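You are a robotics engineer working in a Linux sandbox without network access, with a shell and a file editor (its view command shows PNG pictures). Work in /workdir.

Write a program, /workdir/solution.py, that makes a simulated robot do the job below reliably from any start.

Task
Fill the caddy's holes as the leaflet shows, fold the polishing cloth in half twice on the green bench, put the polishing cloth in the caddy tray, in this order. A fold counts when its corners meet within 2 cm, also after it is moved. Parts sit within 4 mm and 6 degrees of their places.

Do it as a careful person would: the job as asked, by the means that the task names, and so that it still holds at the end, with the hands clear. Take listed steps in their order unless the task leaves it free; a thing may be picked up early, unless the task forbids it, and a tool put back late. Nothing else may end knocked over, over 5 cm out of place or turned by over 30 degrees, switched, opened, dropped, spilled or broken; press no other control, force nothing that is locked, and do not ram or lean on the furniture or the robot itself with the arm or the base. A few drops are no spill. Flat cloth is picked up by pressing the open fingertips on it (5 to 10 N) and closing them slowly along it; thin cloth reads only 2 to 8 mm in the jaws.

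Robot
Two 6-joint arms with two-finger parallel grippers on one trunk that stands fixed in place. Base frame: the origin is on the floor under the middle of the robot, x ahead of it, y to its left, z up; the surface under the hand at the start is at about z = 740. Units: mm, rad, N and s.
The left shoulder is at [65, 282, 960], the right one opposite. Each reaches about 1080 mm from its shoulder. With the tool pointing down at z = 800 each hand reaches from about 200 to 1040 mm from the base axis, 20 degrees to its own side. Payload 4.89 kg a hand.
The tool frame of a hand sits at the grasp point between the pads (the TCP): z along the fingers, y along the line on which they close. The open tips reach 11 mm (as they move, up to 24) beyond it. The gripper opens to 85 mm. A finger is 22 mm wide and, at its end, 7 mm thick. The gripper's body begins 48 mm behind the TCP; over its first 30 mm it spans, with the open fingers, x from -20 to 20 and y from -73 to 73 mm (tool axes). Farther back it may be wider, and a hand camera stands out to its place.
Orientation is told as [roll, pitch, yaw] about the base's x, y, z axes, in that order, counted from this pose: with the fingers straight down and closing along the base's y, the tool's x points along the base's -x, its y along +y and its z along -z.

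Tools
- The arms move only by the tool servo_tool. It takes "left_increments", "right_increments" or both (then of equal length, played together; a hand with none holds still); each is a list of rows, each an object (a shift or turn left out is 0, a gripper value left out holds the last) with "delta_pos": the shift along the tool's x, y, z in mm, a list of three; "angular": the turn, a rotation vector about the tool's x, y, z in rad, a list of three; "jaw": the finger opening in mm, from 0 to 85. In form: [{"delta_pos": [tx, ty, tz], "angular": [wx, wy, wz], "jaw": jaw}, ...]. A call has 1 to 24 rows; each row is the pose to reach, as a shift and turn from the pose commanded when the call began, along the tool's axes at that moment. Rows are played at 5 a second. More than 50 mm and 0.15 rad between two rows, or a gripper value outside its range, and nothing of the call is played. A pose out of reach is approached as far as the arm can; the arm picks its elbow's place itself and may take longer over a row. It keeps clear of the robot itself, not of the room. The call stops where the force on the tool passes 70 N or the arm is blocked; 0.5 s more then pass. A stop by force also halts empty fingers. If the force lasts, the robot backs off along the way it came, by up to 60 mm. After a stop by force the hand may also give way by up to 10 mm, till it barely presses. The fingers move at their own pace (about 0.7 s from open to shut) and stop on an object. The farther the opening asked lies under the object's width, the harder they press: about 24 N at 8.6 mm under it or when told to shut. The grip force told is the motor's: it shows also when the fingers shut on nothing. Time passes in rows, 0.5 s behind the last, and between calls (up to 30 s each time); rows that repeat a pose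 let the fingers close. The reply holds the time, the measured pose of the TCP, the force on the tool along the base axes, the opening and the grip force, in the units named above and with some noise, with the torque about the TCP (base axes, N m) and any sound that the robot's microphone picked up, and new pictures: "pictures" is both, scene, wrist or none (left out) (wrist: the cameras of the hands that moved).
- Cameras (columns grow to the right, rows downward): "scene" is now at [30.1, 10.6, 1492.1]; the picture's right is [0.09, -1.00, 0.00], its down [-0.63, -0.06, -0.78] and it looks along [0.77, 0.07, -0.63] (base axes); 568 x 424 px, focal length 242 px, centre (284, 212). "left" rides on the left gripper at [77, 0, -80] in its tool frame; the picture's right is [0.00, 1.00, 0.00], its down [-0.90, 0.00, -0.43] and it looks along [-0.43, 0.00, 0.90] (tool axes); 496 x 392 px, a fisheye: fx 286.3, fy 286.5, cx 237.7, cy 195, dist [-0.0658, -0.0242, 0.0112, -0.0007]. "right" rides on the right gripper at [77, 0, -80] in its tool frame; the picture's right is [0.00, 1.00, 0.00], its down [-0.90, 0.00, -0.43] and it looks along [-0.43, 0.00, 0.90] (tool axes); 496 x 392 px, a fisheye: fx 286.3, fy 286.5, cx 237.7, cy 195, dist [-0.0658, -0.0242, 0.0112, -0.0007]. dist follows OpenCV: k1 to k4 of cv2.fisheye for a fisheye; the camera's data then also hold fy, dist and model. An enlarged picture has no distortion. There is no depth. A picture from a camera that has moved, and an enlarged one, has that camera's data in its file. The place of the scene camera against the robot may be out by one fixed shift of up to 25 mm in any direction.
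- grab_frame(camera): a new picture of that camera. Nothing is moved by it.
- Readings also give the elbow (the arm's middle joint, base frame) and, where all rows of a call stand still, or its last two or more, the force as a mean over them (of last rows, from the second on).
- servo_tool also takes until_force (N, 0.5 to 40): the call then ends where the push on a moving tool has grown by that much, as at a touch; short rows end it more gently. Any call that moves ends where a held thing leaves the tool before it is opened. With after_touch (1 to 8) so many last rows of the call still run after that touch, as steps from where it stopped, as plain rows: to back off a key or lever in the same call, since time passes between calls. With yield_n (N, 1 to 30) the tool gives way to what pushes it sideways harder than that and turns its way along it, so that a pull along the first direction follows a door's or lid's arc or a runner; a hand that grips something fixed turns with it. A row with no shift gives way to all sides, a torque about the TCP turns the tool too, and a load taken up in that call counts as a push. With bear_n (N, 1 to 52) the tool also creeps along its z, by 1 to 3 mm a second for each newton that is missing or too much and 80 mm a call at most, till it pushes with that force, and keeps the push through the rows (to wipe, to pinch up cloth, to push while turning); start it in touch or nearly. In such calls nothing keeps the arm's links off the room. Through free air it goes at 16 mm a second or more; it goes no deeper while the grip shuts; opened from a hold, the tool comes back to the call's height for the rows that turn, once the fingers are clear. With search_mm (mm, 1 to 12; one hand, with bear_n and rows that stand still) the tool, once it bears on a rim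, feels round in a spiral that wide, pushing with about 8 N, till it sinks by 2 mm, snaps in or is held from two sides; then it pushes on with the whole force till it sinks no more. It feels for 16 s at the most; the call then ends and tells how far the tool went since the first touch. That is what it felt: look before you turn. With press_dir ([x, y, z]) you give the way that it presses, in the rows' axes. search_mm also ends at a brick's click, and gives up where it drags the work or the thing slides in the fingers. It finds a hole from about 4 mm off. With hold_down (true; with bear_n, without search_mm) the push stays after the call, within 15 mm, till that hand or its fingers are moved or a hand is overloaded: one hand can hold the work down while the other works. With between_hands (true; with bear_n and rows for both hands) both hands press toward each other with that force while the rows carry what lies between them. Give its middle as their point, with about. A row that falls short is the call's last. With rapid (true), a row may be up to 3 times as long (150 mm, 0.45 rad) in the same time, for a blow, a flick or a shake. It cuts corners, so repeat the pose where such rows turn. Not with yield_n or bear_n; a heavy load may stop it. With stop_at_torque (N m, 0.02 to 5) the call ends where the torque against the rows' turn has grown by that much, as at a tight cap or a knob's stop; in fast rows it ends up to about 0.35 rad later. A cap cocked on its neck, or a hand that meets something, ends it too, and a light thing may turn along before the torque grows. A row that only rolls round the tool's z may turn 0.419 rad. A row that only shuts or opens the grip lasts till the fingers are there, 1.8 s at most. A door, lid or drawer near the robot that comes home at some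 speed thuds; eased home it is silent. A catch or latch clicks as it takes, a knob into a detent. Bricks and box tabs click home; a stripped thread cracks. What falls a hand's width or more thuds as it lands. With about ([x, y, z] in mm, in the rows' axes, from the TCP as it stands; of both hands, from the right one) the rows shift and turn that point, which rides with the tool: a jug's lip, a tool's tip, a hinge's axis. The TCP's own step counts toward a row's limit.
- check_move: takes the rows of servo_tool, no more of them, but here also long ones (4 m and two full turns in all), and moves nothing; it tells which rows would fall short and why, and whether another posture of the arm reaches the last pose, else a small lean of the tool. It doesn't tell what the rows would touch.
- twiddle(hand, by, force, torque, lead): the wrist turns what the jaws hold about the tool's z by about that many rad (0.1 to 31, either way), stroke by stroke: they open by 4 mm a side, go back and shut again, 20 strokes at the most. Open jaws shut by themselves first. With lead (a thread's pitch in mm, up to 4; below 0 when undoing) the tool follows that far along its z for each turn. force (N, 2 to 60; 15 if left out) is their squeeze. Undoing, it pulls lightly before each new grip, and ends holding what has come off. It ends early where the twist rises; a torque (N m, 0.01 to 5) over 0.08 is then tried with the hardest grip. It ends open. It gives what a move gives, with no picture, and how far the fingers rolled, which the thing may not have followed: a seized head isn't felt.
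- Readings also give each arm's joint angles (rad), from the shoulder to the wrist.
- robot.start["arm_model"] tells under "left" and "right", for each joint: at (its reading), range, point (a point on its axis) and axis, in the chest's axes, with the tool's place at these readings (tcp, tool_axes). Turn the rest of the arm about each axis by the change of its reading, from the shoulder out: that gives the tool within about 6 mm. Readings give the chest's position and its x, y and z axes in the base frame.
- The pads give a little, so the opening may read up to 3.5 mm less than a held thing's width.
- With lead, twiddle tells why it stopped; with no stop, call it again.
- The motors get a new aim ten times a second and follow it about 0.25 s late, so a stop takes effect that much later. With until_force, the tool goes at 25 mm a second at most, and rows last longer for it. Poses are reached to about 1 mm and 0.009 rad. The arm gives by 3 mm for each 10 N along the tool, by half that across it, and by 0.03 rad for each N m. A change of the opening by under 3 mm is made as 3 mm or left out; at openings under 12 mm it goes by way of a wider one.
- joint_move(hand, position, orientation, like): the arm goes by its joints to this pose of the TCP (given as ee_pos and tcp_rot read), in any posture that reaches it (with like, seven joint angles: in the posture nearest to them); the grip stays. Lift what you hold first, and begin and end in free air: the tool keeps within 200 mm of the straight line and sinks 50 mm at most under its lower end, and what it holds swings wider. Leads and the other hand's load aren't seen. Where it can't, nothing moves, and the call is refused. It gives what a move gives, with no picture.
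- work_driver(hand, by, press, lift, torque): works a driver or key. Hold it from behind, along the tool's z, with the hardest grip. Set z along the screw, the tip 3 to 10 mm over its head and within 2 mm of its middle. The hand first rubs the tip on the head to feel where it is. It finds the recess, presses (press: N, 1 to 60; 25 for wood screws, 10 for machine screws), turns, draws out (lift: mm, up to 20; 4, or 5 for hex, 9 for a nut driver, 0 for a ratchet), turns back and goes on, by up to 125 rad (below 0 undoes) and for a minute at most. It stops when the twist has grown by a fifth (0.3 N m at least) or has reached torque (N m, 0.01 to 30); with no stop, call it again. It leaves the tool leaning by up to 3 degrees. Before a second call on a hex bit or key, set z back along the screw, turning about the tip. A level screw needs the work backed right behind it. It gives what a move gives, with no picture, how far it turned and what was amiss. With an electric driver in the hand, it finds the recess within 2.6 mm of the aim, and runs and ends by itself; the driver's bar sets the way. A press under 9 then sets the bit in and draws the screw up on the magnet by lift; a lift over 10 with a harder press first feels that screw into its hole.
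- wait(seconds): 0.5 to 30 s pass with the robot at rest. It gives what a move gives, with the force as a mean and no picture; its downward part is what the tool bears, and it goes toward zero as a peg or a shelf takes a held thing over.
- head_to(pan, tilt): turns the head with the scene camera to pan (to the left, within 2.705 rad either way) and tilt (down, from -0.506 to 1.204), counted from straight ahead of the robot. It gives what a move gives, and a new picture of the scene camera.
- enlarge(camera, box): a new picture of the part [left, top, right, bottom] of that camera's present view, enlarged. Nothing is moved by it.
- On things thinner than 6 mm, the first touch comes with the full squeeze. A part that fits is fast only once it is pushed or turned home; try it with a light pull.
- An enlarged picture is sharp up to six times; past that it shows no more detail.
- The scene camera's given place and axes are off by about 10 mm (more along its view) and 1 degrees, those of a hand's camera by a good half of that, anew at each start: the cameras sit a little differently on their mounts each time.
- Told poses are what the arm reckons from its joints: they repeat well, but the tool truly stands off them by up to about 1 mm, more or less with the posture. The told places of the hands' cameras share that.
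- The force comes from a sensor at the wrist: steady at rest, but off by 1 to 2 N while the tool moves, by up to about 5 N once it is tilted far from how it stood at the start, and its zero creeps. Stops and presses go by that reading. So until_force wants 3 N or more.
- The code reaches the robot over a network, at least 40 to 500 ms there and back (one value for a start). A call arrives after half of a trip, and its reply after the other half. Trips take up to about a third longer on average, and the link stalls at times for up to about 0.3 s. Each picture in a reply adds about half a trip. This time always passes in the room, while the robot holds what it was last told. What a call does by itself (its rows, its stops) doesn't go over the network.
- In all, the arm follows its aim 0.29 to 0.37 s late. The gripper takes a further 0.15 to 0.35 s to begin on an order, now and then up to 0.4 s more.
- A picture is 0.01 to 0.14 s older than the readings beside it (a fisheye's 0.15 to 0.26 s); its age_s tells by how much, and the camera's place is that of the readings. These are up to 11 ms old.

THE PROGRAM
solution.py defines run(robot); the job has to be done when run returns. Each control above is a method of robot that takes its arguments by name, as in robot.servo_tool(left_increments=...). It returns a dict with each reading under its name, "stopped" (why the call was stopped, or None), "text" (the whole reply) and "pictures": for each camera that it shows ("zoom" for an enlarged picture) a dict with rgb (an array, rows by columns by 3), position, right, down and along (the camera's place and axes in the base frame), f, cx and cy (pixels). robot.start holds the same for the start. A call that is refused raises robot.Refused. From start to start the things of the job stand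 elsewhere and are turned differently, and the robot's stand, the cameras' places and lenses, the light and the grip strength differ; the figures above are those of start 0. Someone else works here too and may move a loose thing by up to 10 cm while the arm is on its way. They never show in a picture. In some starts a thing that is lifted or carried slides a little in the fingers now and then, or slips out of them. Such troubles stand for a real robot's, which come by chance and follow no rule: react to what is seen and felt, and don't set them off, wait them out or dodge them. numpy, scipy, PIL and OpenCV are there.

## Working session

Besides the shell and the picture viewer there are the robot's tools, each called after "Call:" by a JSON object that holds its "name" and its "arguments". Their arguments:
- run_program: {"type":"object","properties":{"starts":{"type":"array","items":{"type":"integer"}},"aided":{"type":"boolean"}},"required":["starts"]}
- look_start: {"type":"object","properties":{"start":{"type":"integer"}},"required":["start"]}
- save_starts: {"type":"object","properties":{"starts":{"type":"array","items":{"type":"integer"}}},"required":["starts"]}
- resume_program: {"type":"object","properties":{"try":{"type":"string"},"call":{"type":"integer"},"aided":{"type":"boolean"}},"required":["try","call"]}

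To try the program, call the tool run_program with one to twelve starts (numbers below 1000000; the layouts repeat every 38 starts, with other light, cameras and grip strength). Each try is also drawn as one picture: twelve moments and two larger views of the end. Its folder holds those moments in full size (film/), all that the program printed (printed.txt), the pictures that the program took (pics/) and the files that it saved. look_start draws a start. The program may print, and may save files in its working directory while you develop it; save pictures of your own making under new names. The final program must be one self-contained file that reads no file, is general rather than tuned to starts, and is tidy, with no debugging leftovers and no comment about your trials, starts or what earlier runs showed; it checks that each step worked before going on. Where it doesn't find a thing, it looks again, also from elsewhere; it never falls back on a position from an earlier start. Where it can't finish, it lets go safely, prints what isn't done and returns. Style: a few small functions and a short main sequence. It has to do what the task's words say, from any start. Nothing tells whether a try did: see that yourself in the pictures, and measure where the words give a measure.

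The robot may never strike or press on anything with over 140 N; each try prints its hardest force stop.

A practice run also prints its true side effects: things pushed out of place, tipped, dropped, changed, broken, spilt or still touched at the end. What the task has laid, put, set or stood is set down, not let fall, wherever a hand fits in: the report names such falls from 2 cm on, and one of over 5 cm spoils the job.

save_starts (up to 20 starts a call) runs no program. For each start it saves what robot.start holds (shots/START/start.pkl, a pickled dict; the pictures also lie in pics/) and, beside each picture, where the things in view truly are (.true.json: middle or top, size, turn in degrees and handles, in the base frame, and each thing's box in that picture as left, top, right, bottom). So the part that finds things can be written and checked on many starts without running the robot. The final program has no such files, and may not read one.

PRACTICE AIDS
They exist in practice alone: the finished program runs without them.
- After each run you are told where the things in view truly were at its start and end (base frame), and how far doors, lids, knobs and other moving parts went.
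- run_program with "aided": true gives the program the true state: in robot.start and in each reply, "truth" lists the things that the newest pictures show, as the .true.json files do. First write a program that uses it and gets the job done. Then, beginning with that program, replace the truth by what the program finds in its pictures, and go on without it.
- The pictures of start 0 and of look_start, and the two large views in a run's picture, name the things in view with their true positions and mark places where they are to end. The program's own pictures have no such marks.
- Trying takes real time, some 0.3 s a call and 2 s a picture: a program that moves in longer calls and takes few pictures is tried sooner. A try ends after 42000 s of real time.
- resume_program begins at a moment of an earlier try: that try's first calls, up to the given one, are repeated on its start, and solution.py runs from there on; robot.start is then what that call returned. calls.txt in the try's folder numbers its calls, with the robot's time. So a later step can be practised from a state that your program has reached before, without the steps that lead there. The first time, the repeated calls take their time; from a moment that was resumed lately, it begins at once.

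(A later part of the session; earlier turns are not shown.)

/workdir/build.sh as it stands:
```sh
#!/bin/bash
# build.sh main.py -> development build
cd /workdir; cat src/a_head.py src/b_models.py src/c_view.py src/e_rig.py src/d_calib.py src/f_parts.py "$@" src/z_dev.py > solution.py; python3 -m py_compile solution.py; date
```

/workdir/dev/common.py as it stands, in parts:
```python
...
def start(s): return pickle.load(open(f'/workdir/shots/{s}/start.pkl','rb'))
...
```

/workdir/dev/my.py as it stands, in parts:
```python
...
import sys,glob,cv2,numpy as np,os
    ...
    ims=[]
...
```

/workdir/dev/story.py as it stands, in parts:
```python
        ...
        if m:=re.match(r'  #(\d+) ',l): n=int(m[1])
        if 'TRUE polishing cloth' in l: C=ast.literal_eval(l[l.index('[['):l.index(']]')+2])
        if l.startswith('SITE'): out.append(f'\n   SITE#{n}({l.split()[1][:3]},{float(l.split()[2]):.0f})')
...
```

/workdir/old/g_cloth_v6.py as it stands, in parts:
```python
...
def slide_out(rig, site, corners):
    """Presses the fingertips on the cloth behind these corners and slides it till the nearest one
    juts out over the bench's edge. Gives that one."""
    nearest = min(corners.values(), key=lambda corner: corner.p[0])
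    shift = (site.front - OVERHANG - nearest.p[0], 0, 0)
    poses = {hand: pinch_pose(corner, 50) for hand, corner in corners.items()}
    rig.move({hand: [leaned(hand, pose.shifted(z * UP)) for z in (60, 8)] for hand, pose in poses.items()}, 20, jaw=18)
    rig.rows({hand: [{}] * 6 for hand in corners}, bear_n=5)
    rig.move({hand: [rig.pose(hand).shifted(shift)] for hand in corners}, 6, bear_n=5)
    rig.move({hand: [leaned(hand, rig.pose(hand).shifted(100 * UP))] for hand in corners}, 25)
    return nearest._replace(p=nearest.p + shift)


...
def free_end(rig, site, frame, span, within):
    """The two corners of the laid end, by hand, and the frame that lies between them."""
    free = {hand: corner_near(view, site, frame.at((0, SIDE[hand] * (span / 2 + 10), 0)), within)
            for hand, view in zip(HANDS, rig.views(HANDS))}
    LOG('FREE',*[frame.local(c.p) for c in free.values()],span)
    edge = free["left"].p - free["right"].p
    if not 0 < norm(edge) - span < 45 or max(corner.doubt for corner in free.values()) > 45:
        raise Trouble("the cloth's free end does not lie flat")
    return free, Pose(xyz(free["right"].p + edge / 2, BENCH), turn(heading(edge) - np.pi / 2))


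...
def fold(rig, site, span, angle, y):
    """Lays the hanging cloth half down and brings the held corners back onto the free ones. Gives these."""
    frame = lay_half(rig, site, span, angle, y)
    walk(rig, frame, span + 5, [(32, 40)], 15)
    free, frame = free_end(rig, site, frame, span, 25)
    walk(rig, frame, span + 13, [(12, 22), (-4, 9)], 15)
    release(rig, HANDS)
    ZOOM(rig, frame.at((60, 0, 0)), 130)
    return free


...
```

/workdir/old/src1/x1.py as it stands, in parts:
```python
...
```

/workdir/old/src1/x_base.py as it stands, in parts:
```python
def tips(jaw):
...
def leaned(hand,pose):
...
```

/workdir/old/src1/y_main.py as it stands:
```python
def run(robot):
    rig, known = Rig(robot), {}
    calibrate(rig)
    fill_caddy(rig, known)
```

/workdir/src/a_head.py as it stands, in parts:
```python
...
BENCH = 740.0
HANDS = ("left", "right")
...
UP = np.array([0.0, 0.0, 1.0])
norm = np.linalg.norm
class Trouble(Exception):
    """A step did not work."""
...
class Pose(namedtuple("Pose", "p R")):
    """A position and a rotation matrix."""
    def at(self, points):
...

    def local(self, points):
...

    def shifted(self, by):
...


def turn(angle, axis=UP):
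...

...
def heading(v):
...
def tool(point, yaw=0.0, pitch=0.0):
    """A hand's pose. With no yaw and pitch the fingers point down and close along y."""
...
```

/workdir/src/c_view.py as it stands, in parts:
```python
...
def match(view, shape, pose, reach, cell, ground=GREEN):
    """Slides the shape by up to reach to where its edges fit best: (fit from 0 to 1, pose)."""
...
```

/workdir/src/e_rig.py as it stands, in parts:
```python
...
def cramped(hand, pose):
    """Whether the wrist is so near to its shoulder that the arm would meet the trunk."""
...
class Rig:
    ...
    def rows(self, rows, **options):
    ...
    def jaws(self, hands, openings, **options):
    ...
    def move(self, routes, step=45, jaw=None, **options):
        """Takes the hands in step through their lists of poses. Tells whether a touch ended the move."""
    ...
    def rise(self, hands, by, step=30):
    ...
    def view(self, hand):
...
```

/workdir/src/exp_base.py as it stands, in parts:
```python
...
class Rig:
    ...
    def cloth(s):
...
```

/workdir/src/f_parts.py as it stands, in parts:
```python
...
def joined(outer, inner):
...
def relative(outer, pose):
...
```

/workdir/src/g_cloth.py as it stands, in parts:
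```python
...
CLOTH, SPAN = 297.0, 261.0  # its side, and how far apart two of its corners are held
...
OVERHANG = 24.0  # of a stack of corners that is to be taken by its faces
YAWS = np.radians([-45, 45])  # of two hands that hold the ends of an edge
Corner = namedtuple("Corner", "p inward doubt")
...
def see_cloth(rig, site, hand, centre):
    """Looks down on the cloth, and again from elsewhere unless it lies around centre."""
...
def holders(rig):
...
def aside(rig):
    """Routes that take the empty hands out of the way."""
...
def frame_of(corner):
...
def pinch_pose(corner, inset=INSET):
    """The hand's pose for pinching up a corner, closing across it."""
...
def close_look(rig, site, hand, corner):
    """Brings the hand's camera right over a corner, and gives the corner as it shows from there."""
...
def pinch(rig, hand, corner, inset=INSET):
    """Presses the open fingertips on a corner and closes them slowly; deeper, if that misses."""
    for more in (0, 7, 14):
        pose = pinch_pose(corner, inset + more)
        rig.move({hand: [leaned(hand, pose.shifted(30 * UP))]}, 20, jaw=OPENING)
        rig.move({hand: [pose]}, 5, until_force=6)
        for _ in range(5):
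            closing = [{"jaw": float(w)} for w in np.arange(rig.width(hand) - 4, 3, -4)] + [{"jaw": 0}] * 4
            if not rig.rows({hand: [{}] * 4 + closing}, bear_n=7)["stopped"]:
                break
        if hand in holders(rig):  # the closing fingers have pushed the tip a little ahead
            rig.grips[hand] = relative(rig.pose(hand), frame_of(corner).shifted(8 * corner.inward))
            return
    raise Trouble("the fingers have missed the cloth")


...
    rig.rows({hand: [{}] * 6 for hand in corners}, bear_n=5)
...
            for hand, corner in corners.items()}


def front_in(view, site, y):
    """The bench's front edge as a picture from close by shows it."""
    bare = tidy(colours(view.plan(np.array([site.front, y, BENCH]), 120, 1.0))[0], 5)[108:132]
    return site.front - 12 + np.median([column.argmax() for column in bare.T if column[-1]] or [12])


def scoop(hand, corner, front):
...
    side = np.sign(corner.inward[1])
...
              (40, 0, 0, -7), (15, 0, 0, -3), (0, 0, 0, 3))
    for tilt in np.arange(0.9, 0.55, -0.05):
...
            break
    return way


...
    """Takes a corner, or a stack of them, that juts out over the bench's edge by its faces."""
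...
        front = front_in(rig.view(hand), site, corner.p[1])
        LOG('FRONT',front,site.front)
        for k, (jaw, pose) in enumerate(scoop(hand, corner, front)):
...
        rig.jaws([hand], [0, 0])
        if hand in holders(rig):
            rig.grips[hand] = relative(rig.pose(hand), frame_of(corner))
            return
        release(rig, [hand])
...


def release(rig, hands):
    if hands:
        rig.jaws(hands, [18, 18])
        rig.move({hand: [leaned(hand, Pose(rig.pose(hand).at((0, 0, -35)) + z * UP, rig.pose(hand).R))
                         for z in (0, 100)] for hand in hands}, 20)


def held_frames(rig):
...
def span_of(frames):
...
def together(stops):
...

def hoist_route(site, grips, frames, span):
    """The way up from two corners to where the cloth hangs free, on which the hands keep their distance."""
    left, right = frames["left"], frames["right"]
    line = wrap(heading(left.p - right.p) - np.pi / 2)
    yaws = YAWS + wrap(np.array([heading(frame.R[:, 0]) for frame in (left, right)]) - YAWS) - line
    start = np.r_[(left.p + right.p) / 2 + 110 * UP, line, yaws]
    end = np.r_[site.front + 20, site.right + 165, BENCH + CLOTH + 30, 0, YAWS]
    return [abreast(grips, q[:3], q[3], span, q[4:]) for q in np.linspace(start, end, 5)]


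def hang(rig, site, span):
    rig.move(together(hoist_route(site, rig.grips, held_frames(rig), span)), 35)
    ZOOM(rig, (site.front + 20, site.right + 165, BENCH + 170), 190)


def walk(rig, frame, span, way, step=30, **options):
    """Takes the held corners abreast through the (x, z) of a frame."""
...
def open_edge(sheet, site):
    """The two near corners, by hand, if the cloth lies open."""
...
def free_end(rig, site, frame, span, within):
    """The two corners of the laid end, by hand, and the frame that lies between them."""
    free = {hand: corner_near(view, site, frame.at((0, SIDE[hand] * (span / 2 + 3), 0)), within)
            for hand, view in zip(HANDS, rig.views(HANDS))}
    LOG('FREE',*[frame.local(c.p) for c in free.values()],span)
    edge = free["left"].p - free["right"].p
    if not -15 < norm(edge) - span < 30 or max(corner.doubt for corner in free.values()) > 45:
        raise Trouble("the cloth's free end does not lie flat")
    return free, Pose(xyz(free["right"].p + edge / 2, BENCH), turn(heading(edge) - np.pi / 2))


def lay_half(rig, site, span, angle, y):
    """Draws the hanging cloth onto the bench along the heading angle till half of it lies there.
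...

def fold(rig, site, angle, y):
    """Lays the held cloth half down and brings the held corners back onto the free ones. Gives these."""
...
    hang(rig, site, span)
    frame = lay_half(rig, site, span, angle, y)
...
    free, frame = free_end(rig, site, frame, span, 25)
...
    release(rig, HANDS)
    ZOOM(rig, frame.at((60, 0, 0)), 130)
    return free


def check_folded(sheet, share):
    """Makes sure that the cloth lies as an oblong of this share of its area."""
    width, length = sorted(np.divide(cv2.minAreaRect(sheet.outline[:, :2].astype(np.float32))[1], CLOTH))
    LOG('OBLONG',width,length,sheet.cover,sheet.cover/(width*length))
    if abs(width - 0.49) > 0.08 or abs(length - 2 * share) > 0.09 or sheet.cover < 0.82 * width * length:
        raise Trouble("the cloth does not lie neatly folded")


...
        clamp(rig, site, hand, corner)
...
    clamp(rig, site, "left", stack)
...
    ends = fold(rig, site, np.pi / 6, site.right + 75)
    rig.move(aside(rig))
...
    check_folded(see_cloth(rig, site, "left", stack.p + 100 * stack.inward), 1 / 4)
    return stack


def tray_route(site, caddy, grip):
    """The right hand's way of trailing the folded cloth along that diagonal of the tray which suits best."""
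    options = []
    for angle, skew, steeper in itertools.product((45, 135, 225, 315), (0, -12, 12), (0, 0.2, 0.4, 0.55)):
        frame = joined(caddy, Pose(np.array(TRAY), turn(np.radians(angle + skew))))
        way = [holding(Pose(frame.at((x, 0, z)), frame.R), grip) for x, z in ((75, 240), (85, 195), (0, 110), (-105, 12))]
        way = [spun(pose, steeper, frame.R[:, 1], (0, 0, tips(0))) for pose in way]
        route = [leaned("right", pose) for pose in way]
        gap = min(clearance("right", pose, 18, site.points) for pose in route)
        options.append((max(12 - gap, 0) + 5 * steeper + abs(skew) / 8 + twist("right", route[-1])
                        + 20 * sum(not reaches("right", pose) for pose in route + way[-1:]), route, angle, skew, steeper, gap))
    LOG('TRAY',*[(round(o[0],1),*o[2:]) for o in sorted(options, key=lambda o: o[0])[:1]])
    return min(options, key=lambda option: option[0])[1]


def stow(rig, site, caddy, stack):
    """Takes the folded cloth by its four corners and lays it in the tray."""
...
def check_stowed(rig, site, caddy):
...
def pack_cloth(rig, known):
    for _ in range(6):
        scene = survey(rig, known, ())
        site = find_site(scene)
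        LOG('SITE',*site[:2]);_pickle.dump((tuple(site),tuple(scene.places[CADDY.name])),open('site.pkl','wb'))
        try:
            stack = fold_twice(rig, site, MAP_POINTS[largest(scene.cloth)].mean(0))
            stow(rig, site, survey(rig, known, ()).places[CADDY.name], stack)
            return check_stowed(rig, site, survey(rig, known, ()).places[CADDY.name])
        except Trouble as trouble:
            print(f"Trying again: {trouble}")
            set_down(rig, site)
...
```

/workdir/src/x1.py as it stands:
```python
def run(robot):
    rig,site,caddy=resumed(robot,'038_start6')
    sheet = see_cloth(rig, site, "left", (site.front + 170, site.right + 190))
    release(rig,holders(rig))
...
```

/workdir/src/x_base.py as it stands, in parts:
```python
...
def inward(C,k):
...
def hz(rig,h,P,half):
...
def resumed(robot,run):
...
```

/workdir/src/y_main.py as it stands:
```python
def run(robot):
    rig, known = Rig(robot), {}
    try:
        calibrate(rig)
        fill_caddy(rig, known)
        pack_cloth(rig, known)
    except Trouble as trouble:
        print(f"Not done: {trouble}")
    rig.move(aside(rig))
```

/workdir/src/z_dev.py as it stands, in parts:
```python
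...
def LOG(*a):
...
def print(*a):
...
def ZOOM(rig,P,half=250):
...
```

View /workdir/view/a.png

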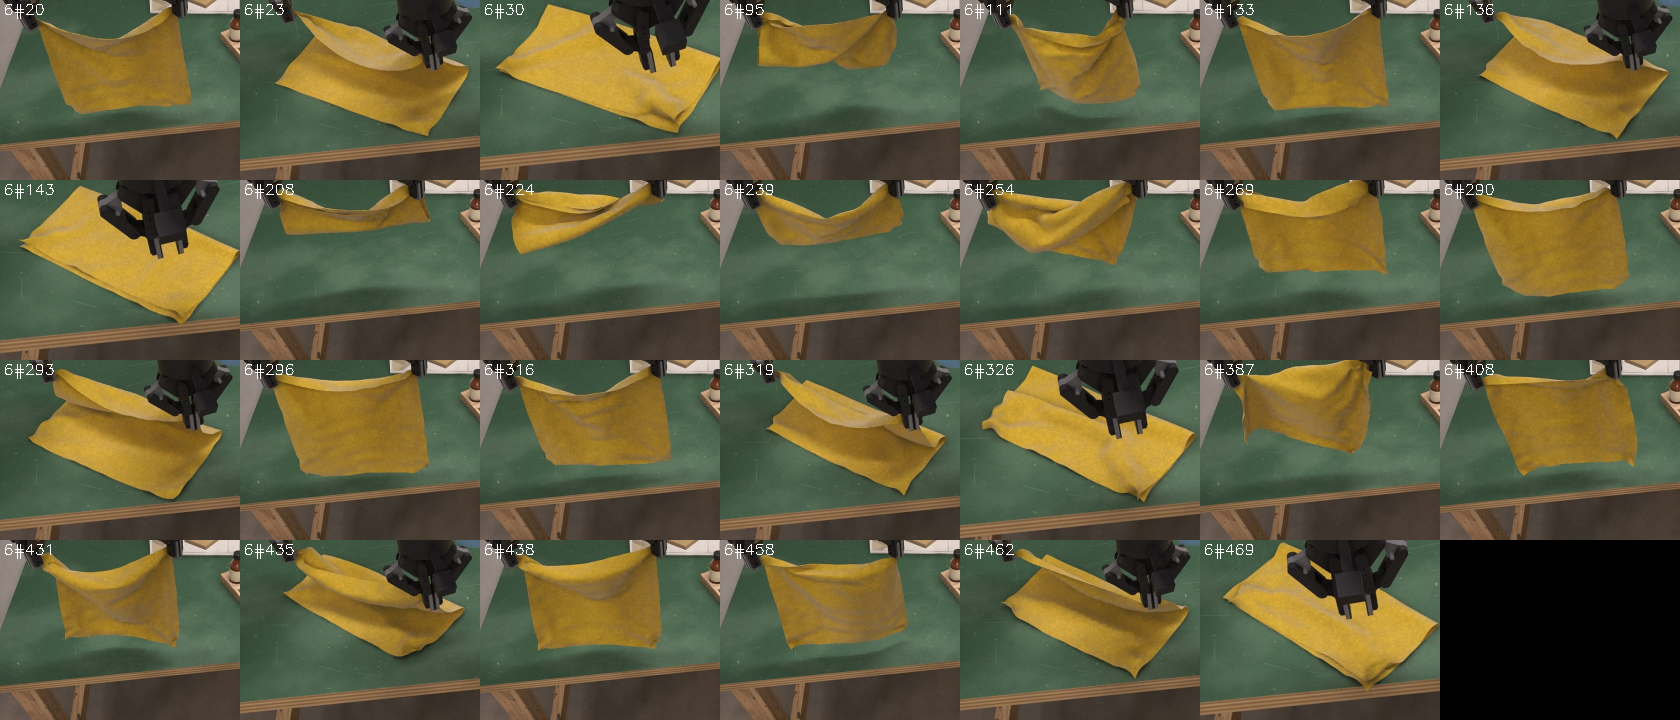

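```bash
cd /workdir && cp src/g_cloth.py old/g_cloth_v6.py && python3 - <<'E'
s=open('src/g_cloth.py').read()
def sub(a,b,new):
    global s
    i=s.index(a); j=s.index(b,i) if b else len(s)
    s=s[:i]+new+s[j:]
sub("def slide_out","def front_in",'''def slide_out(rig, site, corners, swing=0.0, y=None):
    """Presses the fingertips on the cloth behind these corners, swings it round and slides it till
    the nearest corner juts out over the bench's edge. Gives the corners as they then lie."""
    frame = Pose(np.mean([corner.p for corner in corners.values()], 0), turn(-swing))
    x = site.front - OVERHANG - min(frame.local(corner.p)[0] for corner in corners.values())
    goal = Pose(np.array([x, frame.p[1] if y is None else y, frame.p[2]]), np.eye(3))
    poses = {hand: pinch_pose(corner, 30).shifted(28 * frame.R[:, 0]) for hand, corner in corners.items()}
    rig.move({hand: [leaned(hand, pose.shifted(z * UP)) for z in (100, 8)] for hand, pose in poses.items()}, 25, jaw=18)
    rig.rows({hand: [{}] * 6 for hand in corners}, bear_n=5)
    rig.move({hand: [joined(goal, relative(frame, rig.pose(hand)))] for hand in corners}, 7, bear_n=5)
    rig.rise(corners, 80)
    return {hand: Corner(goal.at(frame.local(corner.p)), corner.inward @ frame.R, corner.doubt)
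            for hand, corner in corners.items()}


''')
sub("def scoop","def release",'''def scoop(hand, corner, front):
    """The openings and poses in which the lower fingertip gets in under the cloth beside a corner,
    runs along the bench's face to the corner, and is met by the upper one."""
    side = np.sign(corner.inward[1])
    brink = np.array([front - 2.5, corner.p[1] + 18 * corner.inward[1], BENCH])
    course = ((55, -36, 55, 70), (55, -36, 55, -28), (55, 0, 55, -28), (40, 0, 55, -7),
              (40, 0, 0, -7), (15, 0, 0, -3), (0, 0, 0, 3))
    for tilt in np.arange(0.9, 0.55, -0.05):
        R = turn(-tilt, (0, 1, 0)) @ tool(UP, -side * np.pi / 2).R
        way = [(jaw, Pose(brink + (x, side * y, z) + R @ (0, side * jaw / 2, -tips(jaw)), R)) for jaw, x, y, z in course]
        if not any(cramped(hand, pose) for _, pose in way):
            break
    return way


def clamp(rig, site, hand, expected):
    """Takes a corner, or a stack of them, that juts out over the bench's edge by its faces."""
    for _ in range(2):
        corner = close_look(rig, site, hand, expected)
        corner.p[0] = min(corner.p[0], expected.p[0] + 2)  # a drooping tip looks shorter
        corner = corner._replace(inward=expected.inward)
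        front = front_in(rig.view(hand), site, corner.p[1])
        LOG('FRONT',front,site.front)
        for k, (jaw, pose) in enumerate(scoop(hand, corner, front)):
            rig.move({hand: [pose]}, 9 if k > 1 else 25, jaw=jaw)
            if k in (3,4,6): hz(rig,hand,pose.at((0,0,24)),45)
        rig.jaws([hand], [0, 0])
        if hand in holders(rig):
            rig.grips[hand] = relative(rig.pose(hand), frame_of(corner))
            return
        release(rig, [hand])
    raise Trouble("the fingers have missed the cloth's corner")


''')
s=s.replace('''            rig.grips[hand] = relative(rig.pose(hand), frame_of(corner).shifted(8 * corner.inward))''','''            rig.grips[hand] = relative(rig.pose(hand), frame_of(corner).shifted(8 * corner.inward))''')
sub("def fold(rig","def check_folded",'''def fold(rig, site, angle, y):
    """Lays the held cloth half down and brings the held corners back onto the free ones. Gives these."""
    span = span_of(held_frames(rig)) - 6
    hang(rig, site, span)
    frame = lay_half(rig, site, span, angle, y)
    walk(rig, frame, span, [(32, 40)], 15)
    free, frame = free_end(rig, site, frame, span, 25)
    walk(rig, frame, span + 4, [(12, 22), (-2, 9)], 15)
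    release(rig, HANDS)
    ZOOM(rig, frame.at((60, 0, 0)), 130)
    return free


''')
s=s.replace("(span / 2 + 10)","(span / 2 + 3)").replace("if not 0 < norm(edge) - span < 45","if not -15 < norm(edge) - span < 30")
sub("def fold_twice","def tray_route",'''def fold_twice(rig, site, edge):
    """Folds the open cloth. Gives the stack of all four corners, which juts out over the bench's edge."""
    swing = np.pi / 2 - heading(edge["left"].p - edge["right"].p)
    for hand, corner in slide_out(rig, site, edge, swing, site.right + 140).items():
        clamp(rig, site, hand, corner)
    left, stack = slide_out(rig, site, fold(rig, site, -np.pi / 6, site.right + 205)).values()
    crease = Corner(stack.p + np.cross(left.p - stack.p, UP) / 2, np.cross(UP, stack.inward), 0)
    check_folded(see_cloth(rig, site, "left", (left.p + crease.p) / 2), 1 / 2)
    clamp(rig, site, "left", stack)
    pinch(rig, "right", close_look(rig, site, "right", crease), 10)
    ends = fold(rig, site, np.pi / 6, site.right + 75)
    rig.move(aside(rig))
    stack = slide_out(rig, site, {"left": ends["left"]})["left"]
    check_folded(see_cloth(rig, site, "left", stack.p + 100 * stack.inward), 1 / 4)
    return stack


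''')
open('src/g_cloth.py','w').write(s)
open('src/x1.py','w').write('''def run(robot):
    rig,site,caddy=resumed(robot,'038_start6')
    sheet = see_cloth(rig, site, "left", (site.front + 170, site.right + 190))
    release(rig,holders(rig))
    stack=fold_twice(rig,site,open_edge(sheet,site))
    stow(rig,site,caddy,stack)
    check_stowed(rig,site,caddy)
''')
E
./build.sh src/g_cloth.py src/x_base.py src/x1.py
```

```text
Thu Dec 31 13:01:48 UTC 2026
```

Call:
{"name": "resume_program", "arguments": {"try": "038_start6", "call": 170, "aided": true}}

```text
start 6: the program ran to its end; ended at 480 s after 49 calls; force stops 0; side effects: pk cloth is still touched; picture: runs/049_start6/film.png
truly, at the start (base frame, mm): polishing caddy middle [736.0, -304.0, 754.0], turned -68.0 degrees; shellac bottle middle [687.0, 294.0, 798.0], turned 48.0 degrees; oil dropper middle [812.0, -75.0, 791.0], turned 28.0 degrees; beeswax jar middle [905.0, 169.0, 767.0], turned -59.0 degrees; cork block middle [791.0, 4.0, 762.0], turned -143.0 degrees; polishing cloth middle [615.0, 138.0, 759.0], its own corners [[590.0, 236.0, 741.0], [662.0, 181.0, 744.0], [576.0, 34.0, 741.0], [648.0, 73.0, 758.0]], 20% lying open; green bench top [878.0, -120.0, 740.0], turned -90.0 degrees; caddy tray top [699.0, -318.0, 746.0], turned -68.0 degrees
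truly, at the end (base frame, mm): polishing caddy middle [739.0, -305.0, 754.0], turned -68.0 degrees; shellac bottle middle [811.0, -192.0, 804.0], turned 11.0 degrees; oil dropper middle [828.0, -235.0, 797.0], turned -85.0 degrees; beeswax jar middle [848.0, -286.0, 773.0], turned -112.0 degrees; cork block middle [871.0, -341.0, 768.0], turned 112.0 degrees; polishing cloth middle [366.0, 79.0, 904.0], its own corners [[427.0, 69.0, 819.0], [379.0, 87.0, 1056.0], [332.0, 97.0, 868.0], [357.0, 116.0, 717.0]], 14% lying open; green bench top [878.0, -120.0, 740.0], turned -90.0 degrees; caddy tray top [703.0, -320.0, 746.0], turned -68.0 degrees
CRASH  held thing left the tool; the commanded pose is now the measured one

real 184
```

```bash
cd /workdir && K='[hzs]' ./zl.sh 7 180 150 | cut -c1-150 | tail -n +12 | head -130; python3 dev/story.py 049
```

```text
  #7 L6 [690 224 765] a-46 F[-1.9 0.6 7.2] w18 R6 [685 -21 766] a47 F[0.3 0.0 1.1] w18 {'bear_n': 5}
   T [[904,-10,749],[635,-42,741],[641,246,746],[908,189,756]]
  #8 L20 [554 204 765] a-45 F[0.8 1.0 5.1] w18 R20 [553 -42 765] a48 F[1.6 -0.1 4.9] w18 {'bear_n': 5}
   T [[790,-68,752],[512,-59,724],[505,225,746],[794,218,755]]
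  #9 L3 [552 204 843] a-45 w18 R3 [552 -42 843] a48 w18 
   T [[789,-68,752],[517,-63,720],[506,225,732],[794,218,755]]
  #10 L15 [535 192 850] a-45 w18 R15 [539 -520 1118] a0 w18 
CLOSE [504.  224] (506,224) d0 off[  1. 287.]
FRONT 528 528
  #13 L24 [490 156 844] [-52   0  90] w55 
  #14 L4 [491 156 746] [-52   0  90] w54 
  #15 L4 [526 156 746] [-51   0  90] w55 
  #16 L2 [519 156 762] [-52   0  90] w40 
   T [[789,-68,752],[516,-62,720],[504,221,740],[794,218,755]]
  #19 L7 [520 211 763] [-52   0  90] w40 
   T [[789,-68,752],[517,-62,719],[507,226,748],[794,218,755]]
   T [[789,-68,752],[517,-62,719],[507,225,748],[794,218,755]]
   T [[789,-68,752],[517,-62,719],[507,226,748],[794,218,755]]
  #22 L2 [511 211 757] [-52   0  90] w15 
   T [[789,-68,752],[517,-62,719],[506,224,753],[794,218,755]]
  #23 L1 [506 211 759] [-52   0  90] w1.5 
   T [[788,-68,752],[517,-62,719],[508,225,758],[793,219,755]]
  #26 L2 [506 211 759] [-52   0  90] w1.5 
  #27 R14 [532 -30 849] a48 w18 
CLOSE [504.  -63] (518,-62) d13 off[  1. 270.]
FRONT 529 528
  #30 R24 [490 6.5 844] [ 52   0 -90] w55 
  #31 R4 [492 5.4 746] [ 52   0 -90] w55 
  #32 R4 [526 5.8 745] [ 51   0 -90] w55 
   T [[788,-68,752],[519,-61,719],[508,225,758],[793,219,755]]
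  #33 R2 [521 6.3 762] [ 51   0 -90] w40 
   T [[788,-68,752],[516,-53,727],[508,225,758],[793,219,755]]
  #36 R7 [520 -49 762] [ 52   0 -90] w40 
   T [[788,-68,752],[525,-68,730],[508,225,758],[793,219,755]]
   T [[788,-68,752],[525,-68,731],[508,225,758],[793,219,755]]
  #39 R2 [511 -49 757] [ 51   0 -90] w13 
   T [[787,-69,752],[527,-67,732],[508,225,758],[791,218,755]]
  #40 R1 [508 -49 758] [ 52   0 -90] w2.0 
   T [[775,-80,752],[523,-64,735],[508,225,758],[790,208,755]]
  #43 R2 [508 -49 757] [ 52   0 -90] w2.0 
  #44 L12 [550 231 1083] [-51   0  90] w1.5 R12 [553 -20 1082] [ 52   0 -92] w2.0 
   T [[577,-58,817],[570,-38,1060],[551,245,1082],[614,226,807]]
   T [[569,-57,817],[570,-38,1060],[551,245,1082],[599,229,804]]
   T [[559,-57,817],[570,-38,1060],[551,245,1082],[582,229,803]]
  #47 L24 [503 306 1082] [-49  10  72] w1.5 R24 [440 89 1081] [52 -1 94] w2.0 
   T [[467,140,824],[423,108,1060],[508,314,1079],[531,281,807]]
  #48 L24 [493 321 1082] [-48  13  69] w1.5 R24 [415 103 1076] [ 51  -1 129] w2.0  right hand out of reach,approached as far as the arm can: row 5 (ro
   T [[427,171,824],[394,110,1054],[495,308,1079],[514,283,811]]
  #49 L24 [532 320 1083] [-48   9  70] w0.0 R24 [393 66 1078] [52  0 87] w2.0  stopped in row 6 (left hand): the held thing left the tool; the command
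   T [[421,70,817],[379,87,1056],[322,109,870],[344,106,717]]
CRASH Traceback (most recent call last):
  File "solution.py",line 1315,in run
    try: _run(spy)
         ~~~~^^^^^
  File "solution.py",line 1275,in run
    stack=fold_twice(rig,site,open_edge(sheet,site))
  File "solution.py",line 1187,in fold_twice
    left,stack = slide_out(rig,site,fold(rig,site,-np.pi / 6,site.right + 205)).values()
                                       ~~~~^^^^^^^^^^^^^^^^^^^^^^^^^^^^^^^^^^^^^^^^^
  File "solution.py",line 1165,in fold
    frame = lay_half(rig,site,span,angle,y)
  File "solution.py",line 1152,in lay_half
    walk(rig,aim,span,((back,CLOTH + 25),(back,CLOTH - 60),(53,CLOTH - 60),
    ~~~~^^^^^^^^^^^^^^^^^^^^^^^^^^^^^^^^^^^^^^^^^^^^^^^^^^^^^^^^^^^^^^^^^^^^^^^^^^^
                          (143,143),(111,141),(63,95)),25)
                          ^^^^^^^^^^^^^^^^^^^^^^^^^^^^^^^^^^^^^^
  File "solution.py",line 1015,in walk
    return rig.move(together(stops),step,**options)
           ~~~~~~~~^^^^^^^^^^^^^^^^^^^^^^^^^^^^^^^^^^
  File "solution.py",line 370,in move
    raise Trouble(stopped)
<run_path>.Trouble: stopped in row 6 (left hand): the held thing left the tool; the commanded pose is now the measured one
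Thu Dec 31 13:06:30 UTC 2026
6: s.8 clamp clamp (reach#48) [#49 CRASH Traceback (most recent call last):]
```

View /workdir/view/a.png

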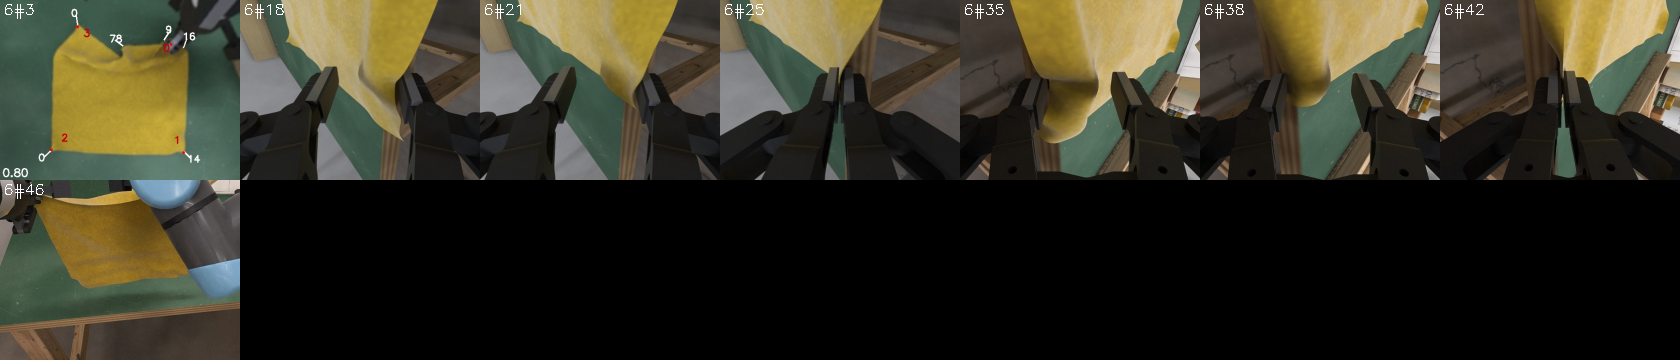

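```bash
cd /workdir && grep "#48 " runs/049_start6/log.txt | cut -c1-600; python3 - <<'E'
import pickle
s=pickle.load(open('shots/6/start.pkl','rb'))
for h in ('left','right'):
    m=s['arm_model'][h]
    print(h, m if not isinstance(m,dict) else {k:(v if k!='joints' else [(j['at'],j['range']) for j in v]) for k,v in m.items()})
E
```

```text
  #48 servo t=478.6/177 L24 [493.2 321.7 1082.6] [-48  13  69] F[-22.5 -41.6 -0.7] w1.5 g35 R24 [415.0 103.9 1076.5] [ 51  -1 129] F[19.5 38.7 0.8] w2.0 g35  right hand out of reach, approached as far as the arm can: row 5 (row 5: joint 3 at its end (1 is at the shoulder); short by 4.0 mm and 0.07 rad)
left {'at': [0.01274, 0.16389, 0.0, 1.56591, 1.7298, 1.57045, 0.01274], 'range': [[-2.96706, 2.96706], [-1.65806, 1.95477], [0.0, 0.0], [0.03491, 2.86234], [-1.15192, 4.76475], [-2.96706, 2.96706], [-3.05433, 3.05433]], 'point': [[60.0, 420.0, 0.0], [58.2, 282.0, 0.0], [58.2, 282.0, 0.0], [129.2, 412.1, 419.3], [516.2, 407.2, 357.3], [514.6, 280.2, 357.3], [614.6, 278.9, 257.3]], 'axis': [[0.0, 0.0, -1.0], [0.0127, 0.9999, 0.0], [0.0, 0.0, 0.0], [0.0127, 0.9999, 0.0], [-0.0127, -0.9999, 0.0], [0.9999, -0.0127, 0.0001], [-0.0001, 0.0003, 1.0]], 'slides': [False, False, False, False, False, False, False], 'tcp': [614.6, 278.8, 115.3], 'tool_axes': [[-1.0, 0.0001, -0.0001], [0.0001, 1.0, -0.0003], [0.0001, -0.0003, -1.0]]}
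right {'at': [-0.17855, 0.31049, 0.0, 1.5502, 1.86104, 1.57062, -0.17802], 'range': [[-2.96706, 2.96706], [-1.65806, 1.95477], [0.0, 0.0], [0.03491, 2.86234], [-1.15192, 4.76475], [-2.96706, 2.96706], [-3.05433, 3.05433]], 'point': [[60.0, -420.0, 0.0], [84.5, -284.2, 0.0], [84.5, -284.2, 0.0], [189.0, -436.2, 404.7], [558.7, -502.9, 292.7], [581.2, -377.9, 292.7], [679.7, -395.6, 192.7]], 'axis': [[0.0, 0.0, 1.0], [0.1776, 0.9841, 0.0], [0.0, 0.0, 0.0], [0.1776, 0.9841, 0.0], [-0.1776, -0.9841, 0.0], [-0.9841, 0.1776, -0.0005], [0.0005, 0.0001, -1.0]], 'slides': [False, False, False, False, False, False, False], 'tcp': [679.8, -395.6, 50.7], 'tool_axes': [[-1.0, 0.0006, -0.0005], [0.0006, 1.0, 0.0001], [0.0005, 0.0001, -1.0]]}
```

```bash
cd /workdir && cat > dev/folds.py <<'E'
# folds.py RUNS: held tip against TCP and against the free corner, in the fold's frame (x ahead, y inward, z)
import sys,glob,re,ast,numpy as np
np.set_printoptions(precision=0,suppress=True,linewidth=200,formatter={'float':lambda v:f'{v:3.0f}'})
for run in sys.argv[1:]:
  for f in sorted(glob.glob(f'/workdir/runs/{run}_start*/log.txt')):
    L=open(f).read().split('\n');C=None;H={};ev=[]
    for l in L:
        if 'TRUE polishing cloth' in l:
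            C=np.array(ast.literal_eval(l[l.index('[['):l.index(']]')+2]),float)+0.5
            if ev: ev[-1][2]=C
        elif m:=re.match(r'  #(\d+) ',l):
            for h in re.finditer(r' ([LR])\d+ \[([^\]]*)\] \[([^\]]*)\] F\[[^\]]*\] w([\d.]+)',l): H[h[1]]=(np.array(h[2].split(),float),np.array(h[3].split(),float),float(h[4]))
            ev.append([l,dict(H),C])
        elif l.startswith('FREE') and ev: ev[-1][0]+=' FREE'+l.split()[-1]
    armed=0
    for i,(l,H,C) in enumerate(ev):
        if ' FREE' in l and float(l.split('FREE')[-1])>200: armed=i
        if armed and i-armed<8 and H['L'][2]>14 and H['R'][2]>14 and ev[i-1][1]['L'][2]<5:
            armed=0;H0,C0=ev[i-1][1:];C1=ev[min(i+2,len(ev)-1)][2]
            e=H0['L'][0]-H0['R'][0];e[2]=0;e/=np.linalg.norm(e);x=np.cross(e,[0,0,1]);s=''
            for h,sg in(('L',-1),('R',1)):
                M=np.array([x,sg*e,[0,0,1]]);k=np.argsort(np.linalg.norm((C0-H0[h][0])[:,:2],axis=1))[:2]
                Cb=ev[i-4][2];top,low=sorted(k,key=lambda j:-Cb[j,2])
                s+=f' {h}{top} w{H0[h][2]} injaw{M@(C0[top]-H0[h][0]+(0,0,24))} jump{M@(C1[top]-C0[top])} low{M@(C1[low]-Cb[low])} err{M@(C1[top]-C1[low])}|'
            print(f[14:17]+f[23:-8].rjust(3),l.split()[0],s)
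E
python3 dev/folds.py 039 040 041 042 047 048
```

```text
039  6 #22  L2 w2.0 injaw[ -2  -3  16] jump[-10  -7 -16] low[ -1  -1   0] err[-13   1   7]| R1 w1.5 injaw[  4   4   0] jump[ -5  -1  -7] low[ -1  -1  -1] err[ -2  14  -2]|
040  6 #21  L2 w2.0 injaw[ -2  -3  14] jump[  3  -3 -13] low[ -1   1   0] err[ -1   3   8]| R1 w1.5 injaw[  5   5   1] jump[  5  -2  -3] low[ -1   0   0] err[ 10  10   1]|
041  6 #31  L2 w1.5 injaw[-11 -13   5] jump[ -8   4  -6] low[  1  -0   0] err[-13   8   6]| R1 w2.0 injaw[-16 -12  -4] jump[ -4   3 -12] low[ -9   2  -4] err[  2   8   0]|
042  6 #28  L2 w1.2 injaw[ -2  -3  12] jump[  5  -6  -8] low[ -0  -1   0] err[  3   2  11]| R1 w1.2 injaw[  5   4   2] jump[  7  -0  -7] low[  0   0   0] err[ 14  10  12]|
047  6 #31  L2 w1.5 injaw[ -2  -3  13] jump[  4  -3  -4] low[  0   0   0] err[ -4   2  14]| R1 w1.5 injaw[  5   5   1] jump[  7  -3  -1] low[  0   0   0] err[  9   9   2]|
048  6 #28  L2 w1.2 injaw[ -2  -3  12] jump[  3  -3  -6] low[ -0  -1   0] err[ -6   2  12]| R1 w0.9 injaw[  4   4   1] jump[ 12  -4  -4] low[ -2  -1   0] err[ 14   6   0]|
048  6 #141  L2 w2.0 injaw[ -1  -1  10] jump[  2  -3  -1] low[ -4  -3   0] err[  0   4  15]| R3 w0.9 injaw[  2   2   0] jump[  0  -2  -6] low[-11  -0   0] err[  7   0   1]|
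048  6 #299  L1 w1.5 injaw[  4   2   1] jump[ -6  -5  -7] low[ 82  26 -56] err[242   9  -5]| R0 w1.2 injaw[  2   1   0] jump[ -4  -2  19] low[ 93 -33 -58] err[238  10  21]|
048  6 #324  L2 w2.0 injaw[ -1  -2   1] jump[ -5   3  -7] low[ -0  -4   0] err[-13  12   0]| R3 w1.5 injaw[  0  -0   0] jump[ -2   3  -4] low[ -4  -1   0] err[ -2   8   2]|
048  6 #467  L0 w1.2 injaw[ -1  -1  10] jump[ -5   7  -8] low[  2  -1 -15] err[ -6  13   5]| R1 w1.5 injaw[  6   6  14] jump[ -5   2   0] low[-23  -2   4] err[ 18  14  18]|
```

```bash
cd /workdir && cp src/g_cloth.py old/g_cloth_v7.py && cp old/g_cloth_v6.py src/g_cloth.py && python3 - <<'E'
s=open('src/g_cloth.py').read()
def sub(a,b,new):
    global s
    i=s.index(a); j=s.index(b,i) if b else len(s)
    s=s[:i]+new+s[j:]
def rep(a,b):
    global s
    assert a in s,a
    s=s.replace(a,b)
rep("poses = {hand: pinch_pose(corner, 50) for hand, corner in corners.items()}","poses = {hand: pinch_pose(corner, 56) for hand, corner in corners.items()}")
rep("def hoist_route(site, grips, frames, span):","def hoist_route(site, grips, frames, span, angle=0.0):")
rep("end = np.r_[site.front + 20, site.right + 165, BENCH + CLOTH + 30, 0, YAWS]","end = np.r_[site.front + 25, site.right + 30 + span / 2, BENCH + CLOTH + 30, angle, YAWS]")
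rep('''def hang(rig, site, span):
    rig.move(together(hoist_route(site, rig.grips, held_frames(rig), span)), 35)''','''def hang(rig, site, span, angle=0.0):
    rig.move(together(hoist_route(site, rig.grips, held_frames(rig), span, angle)), 35)''')
rep('''    hang(rig, site, span)
    ends = fold(''','''    hang(rig, site, span, np.pi / 6)
    ends = fold(''')
rep("walk(rig, frame, span + 13, [(12, 22), (-4, 9)], 15)","walk(rig, frame, span + 14, [(2, 30), (-4, 9)], 12)")
rep("    for _ in range(6):\n        scene = survey","    for _ in range(2):\n        scene = survey")
open('src/g_cloth.py','w').write(s)
E
./build.sh src/g_cloth.py src/y_main.py
```

```text
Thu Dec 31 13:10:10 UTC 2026
```

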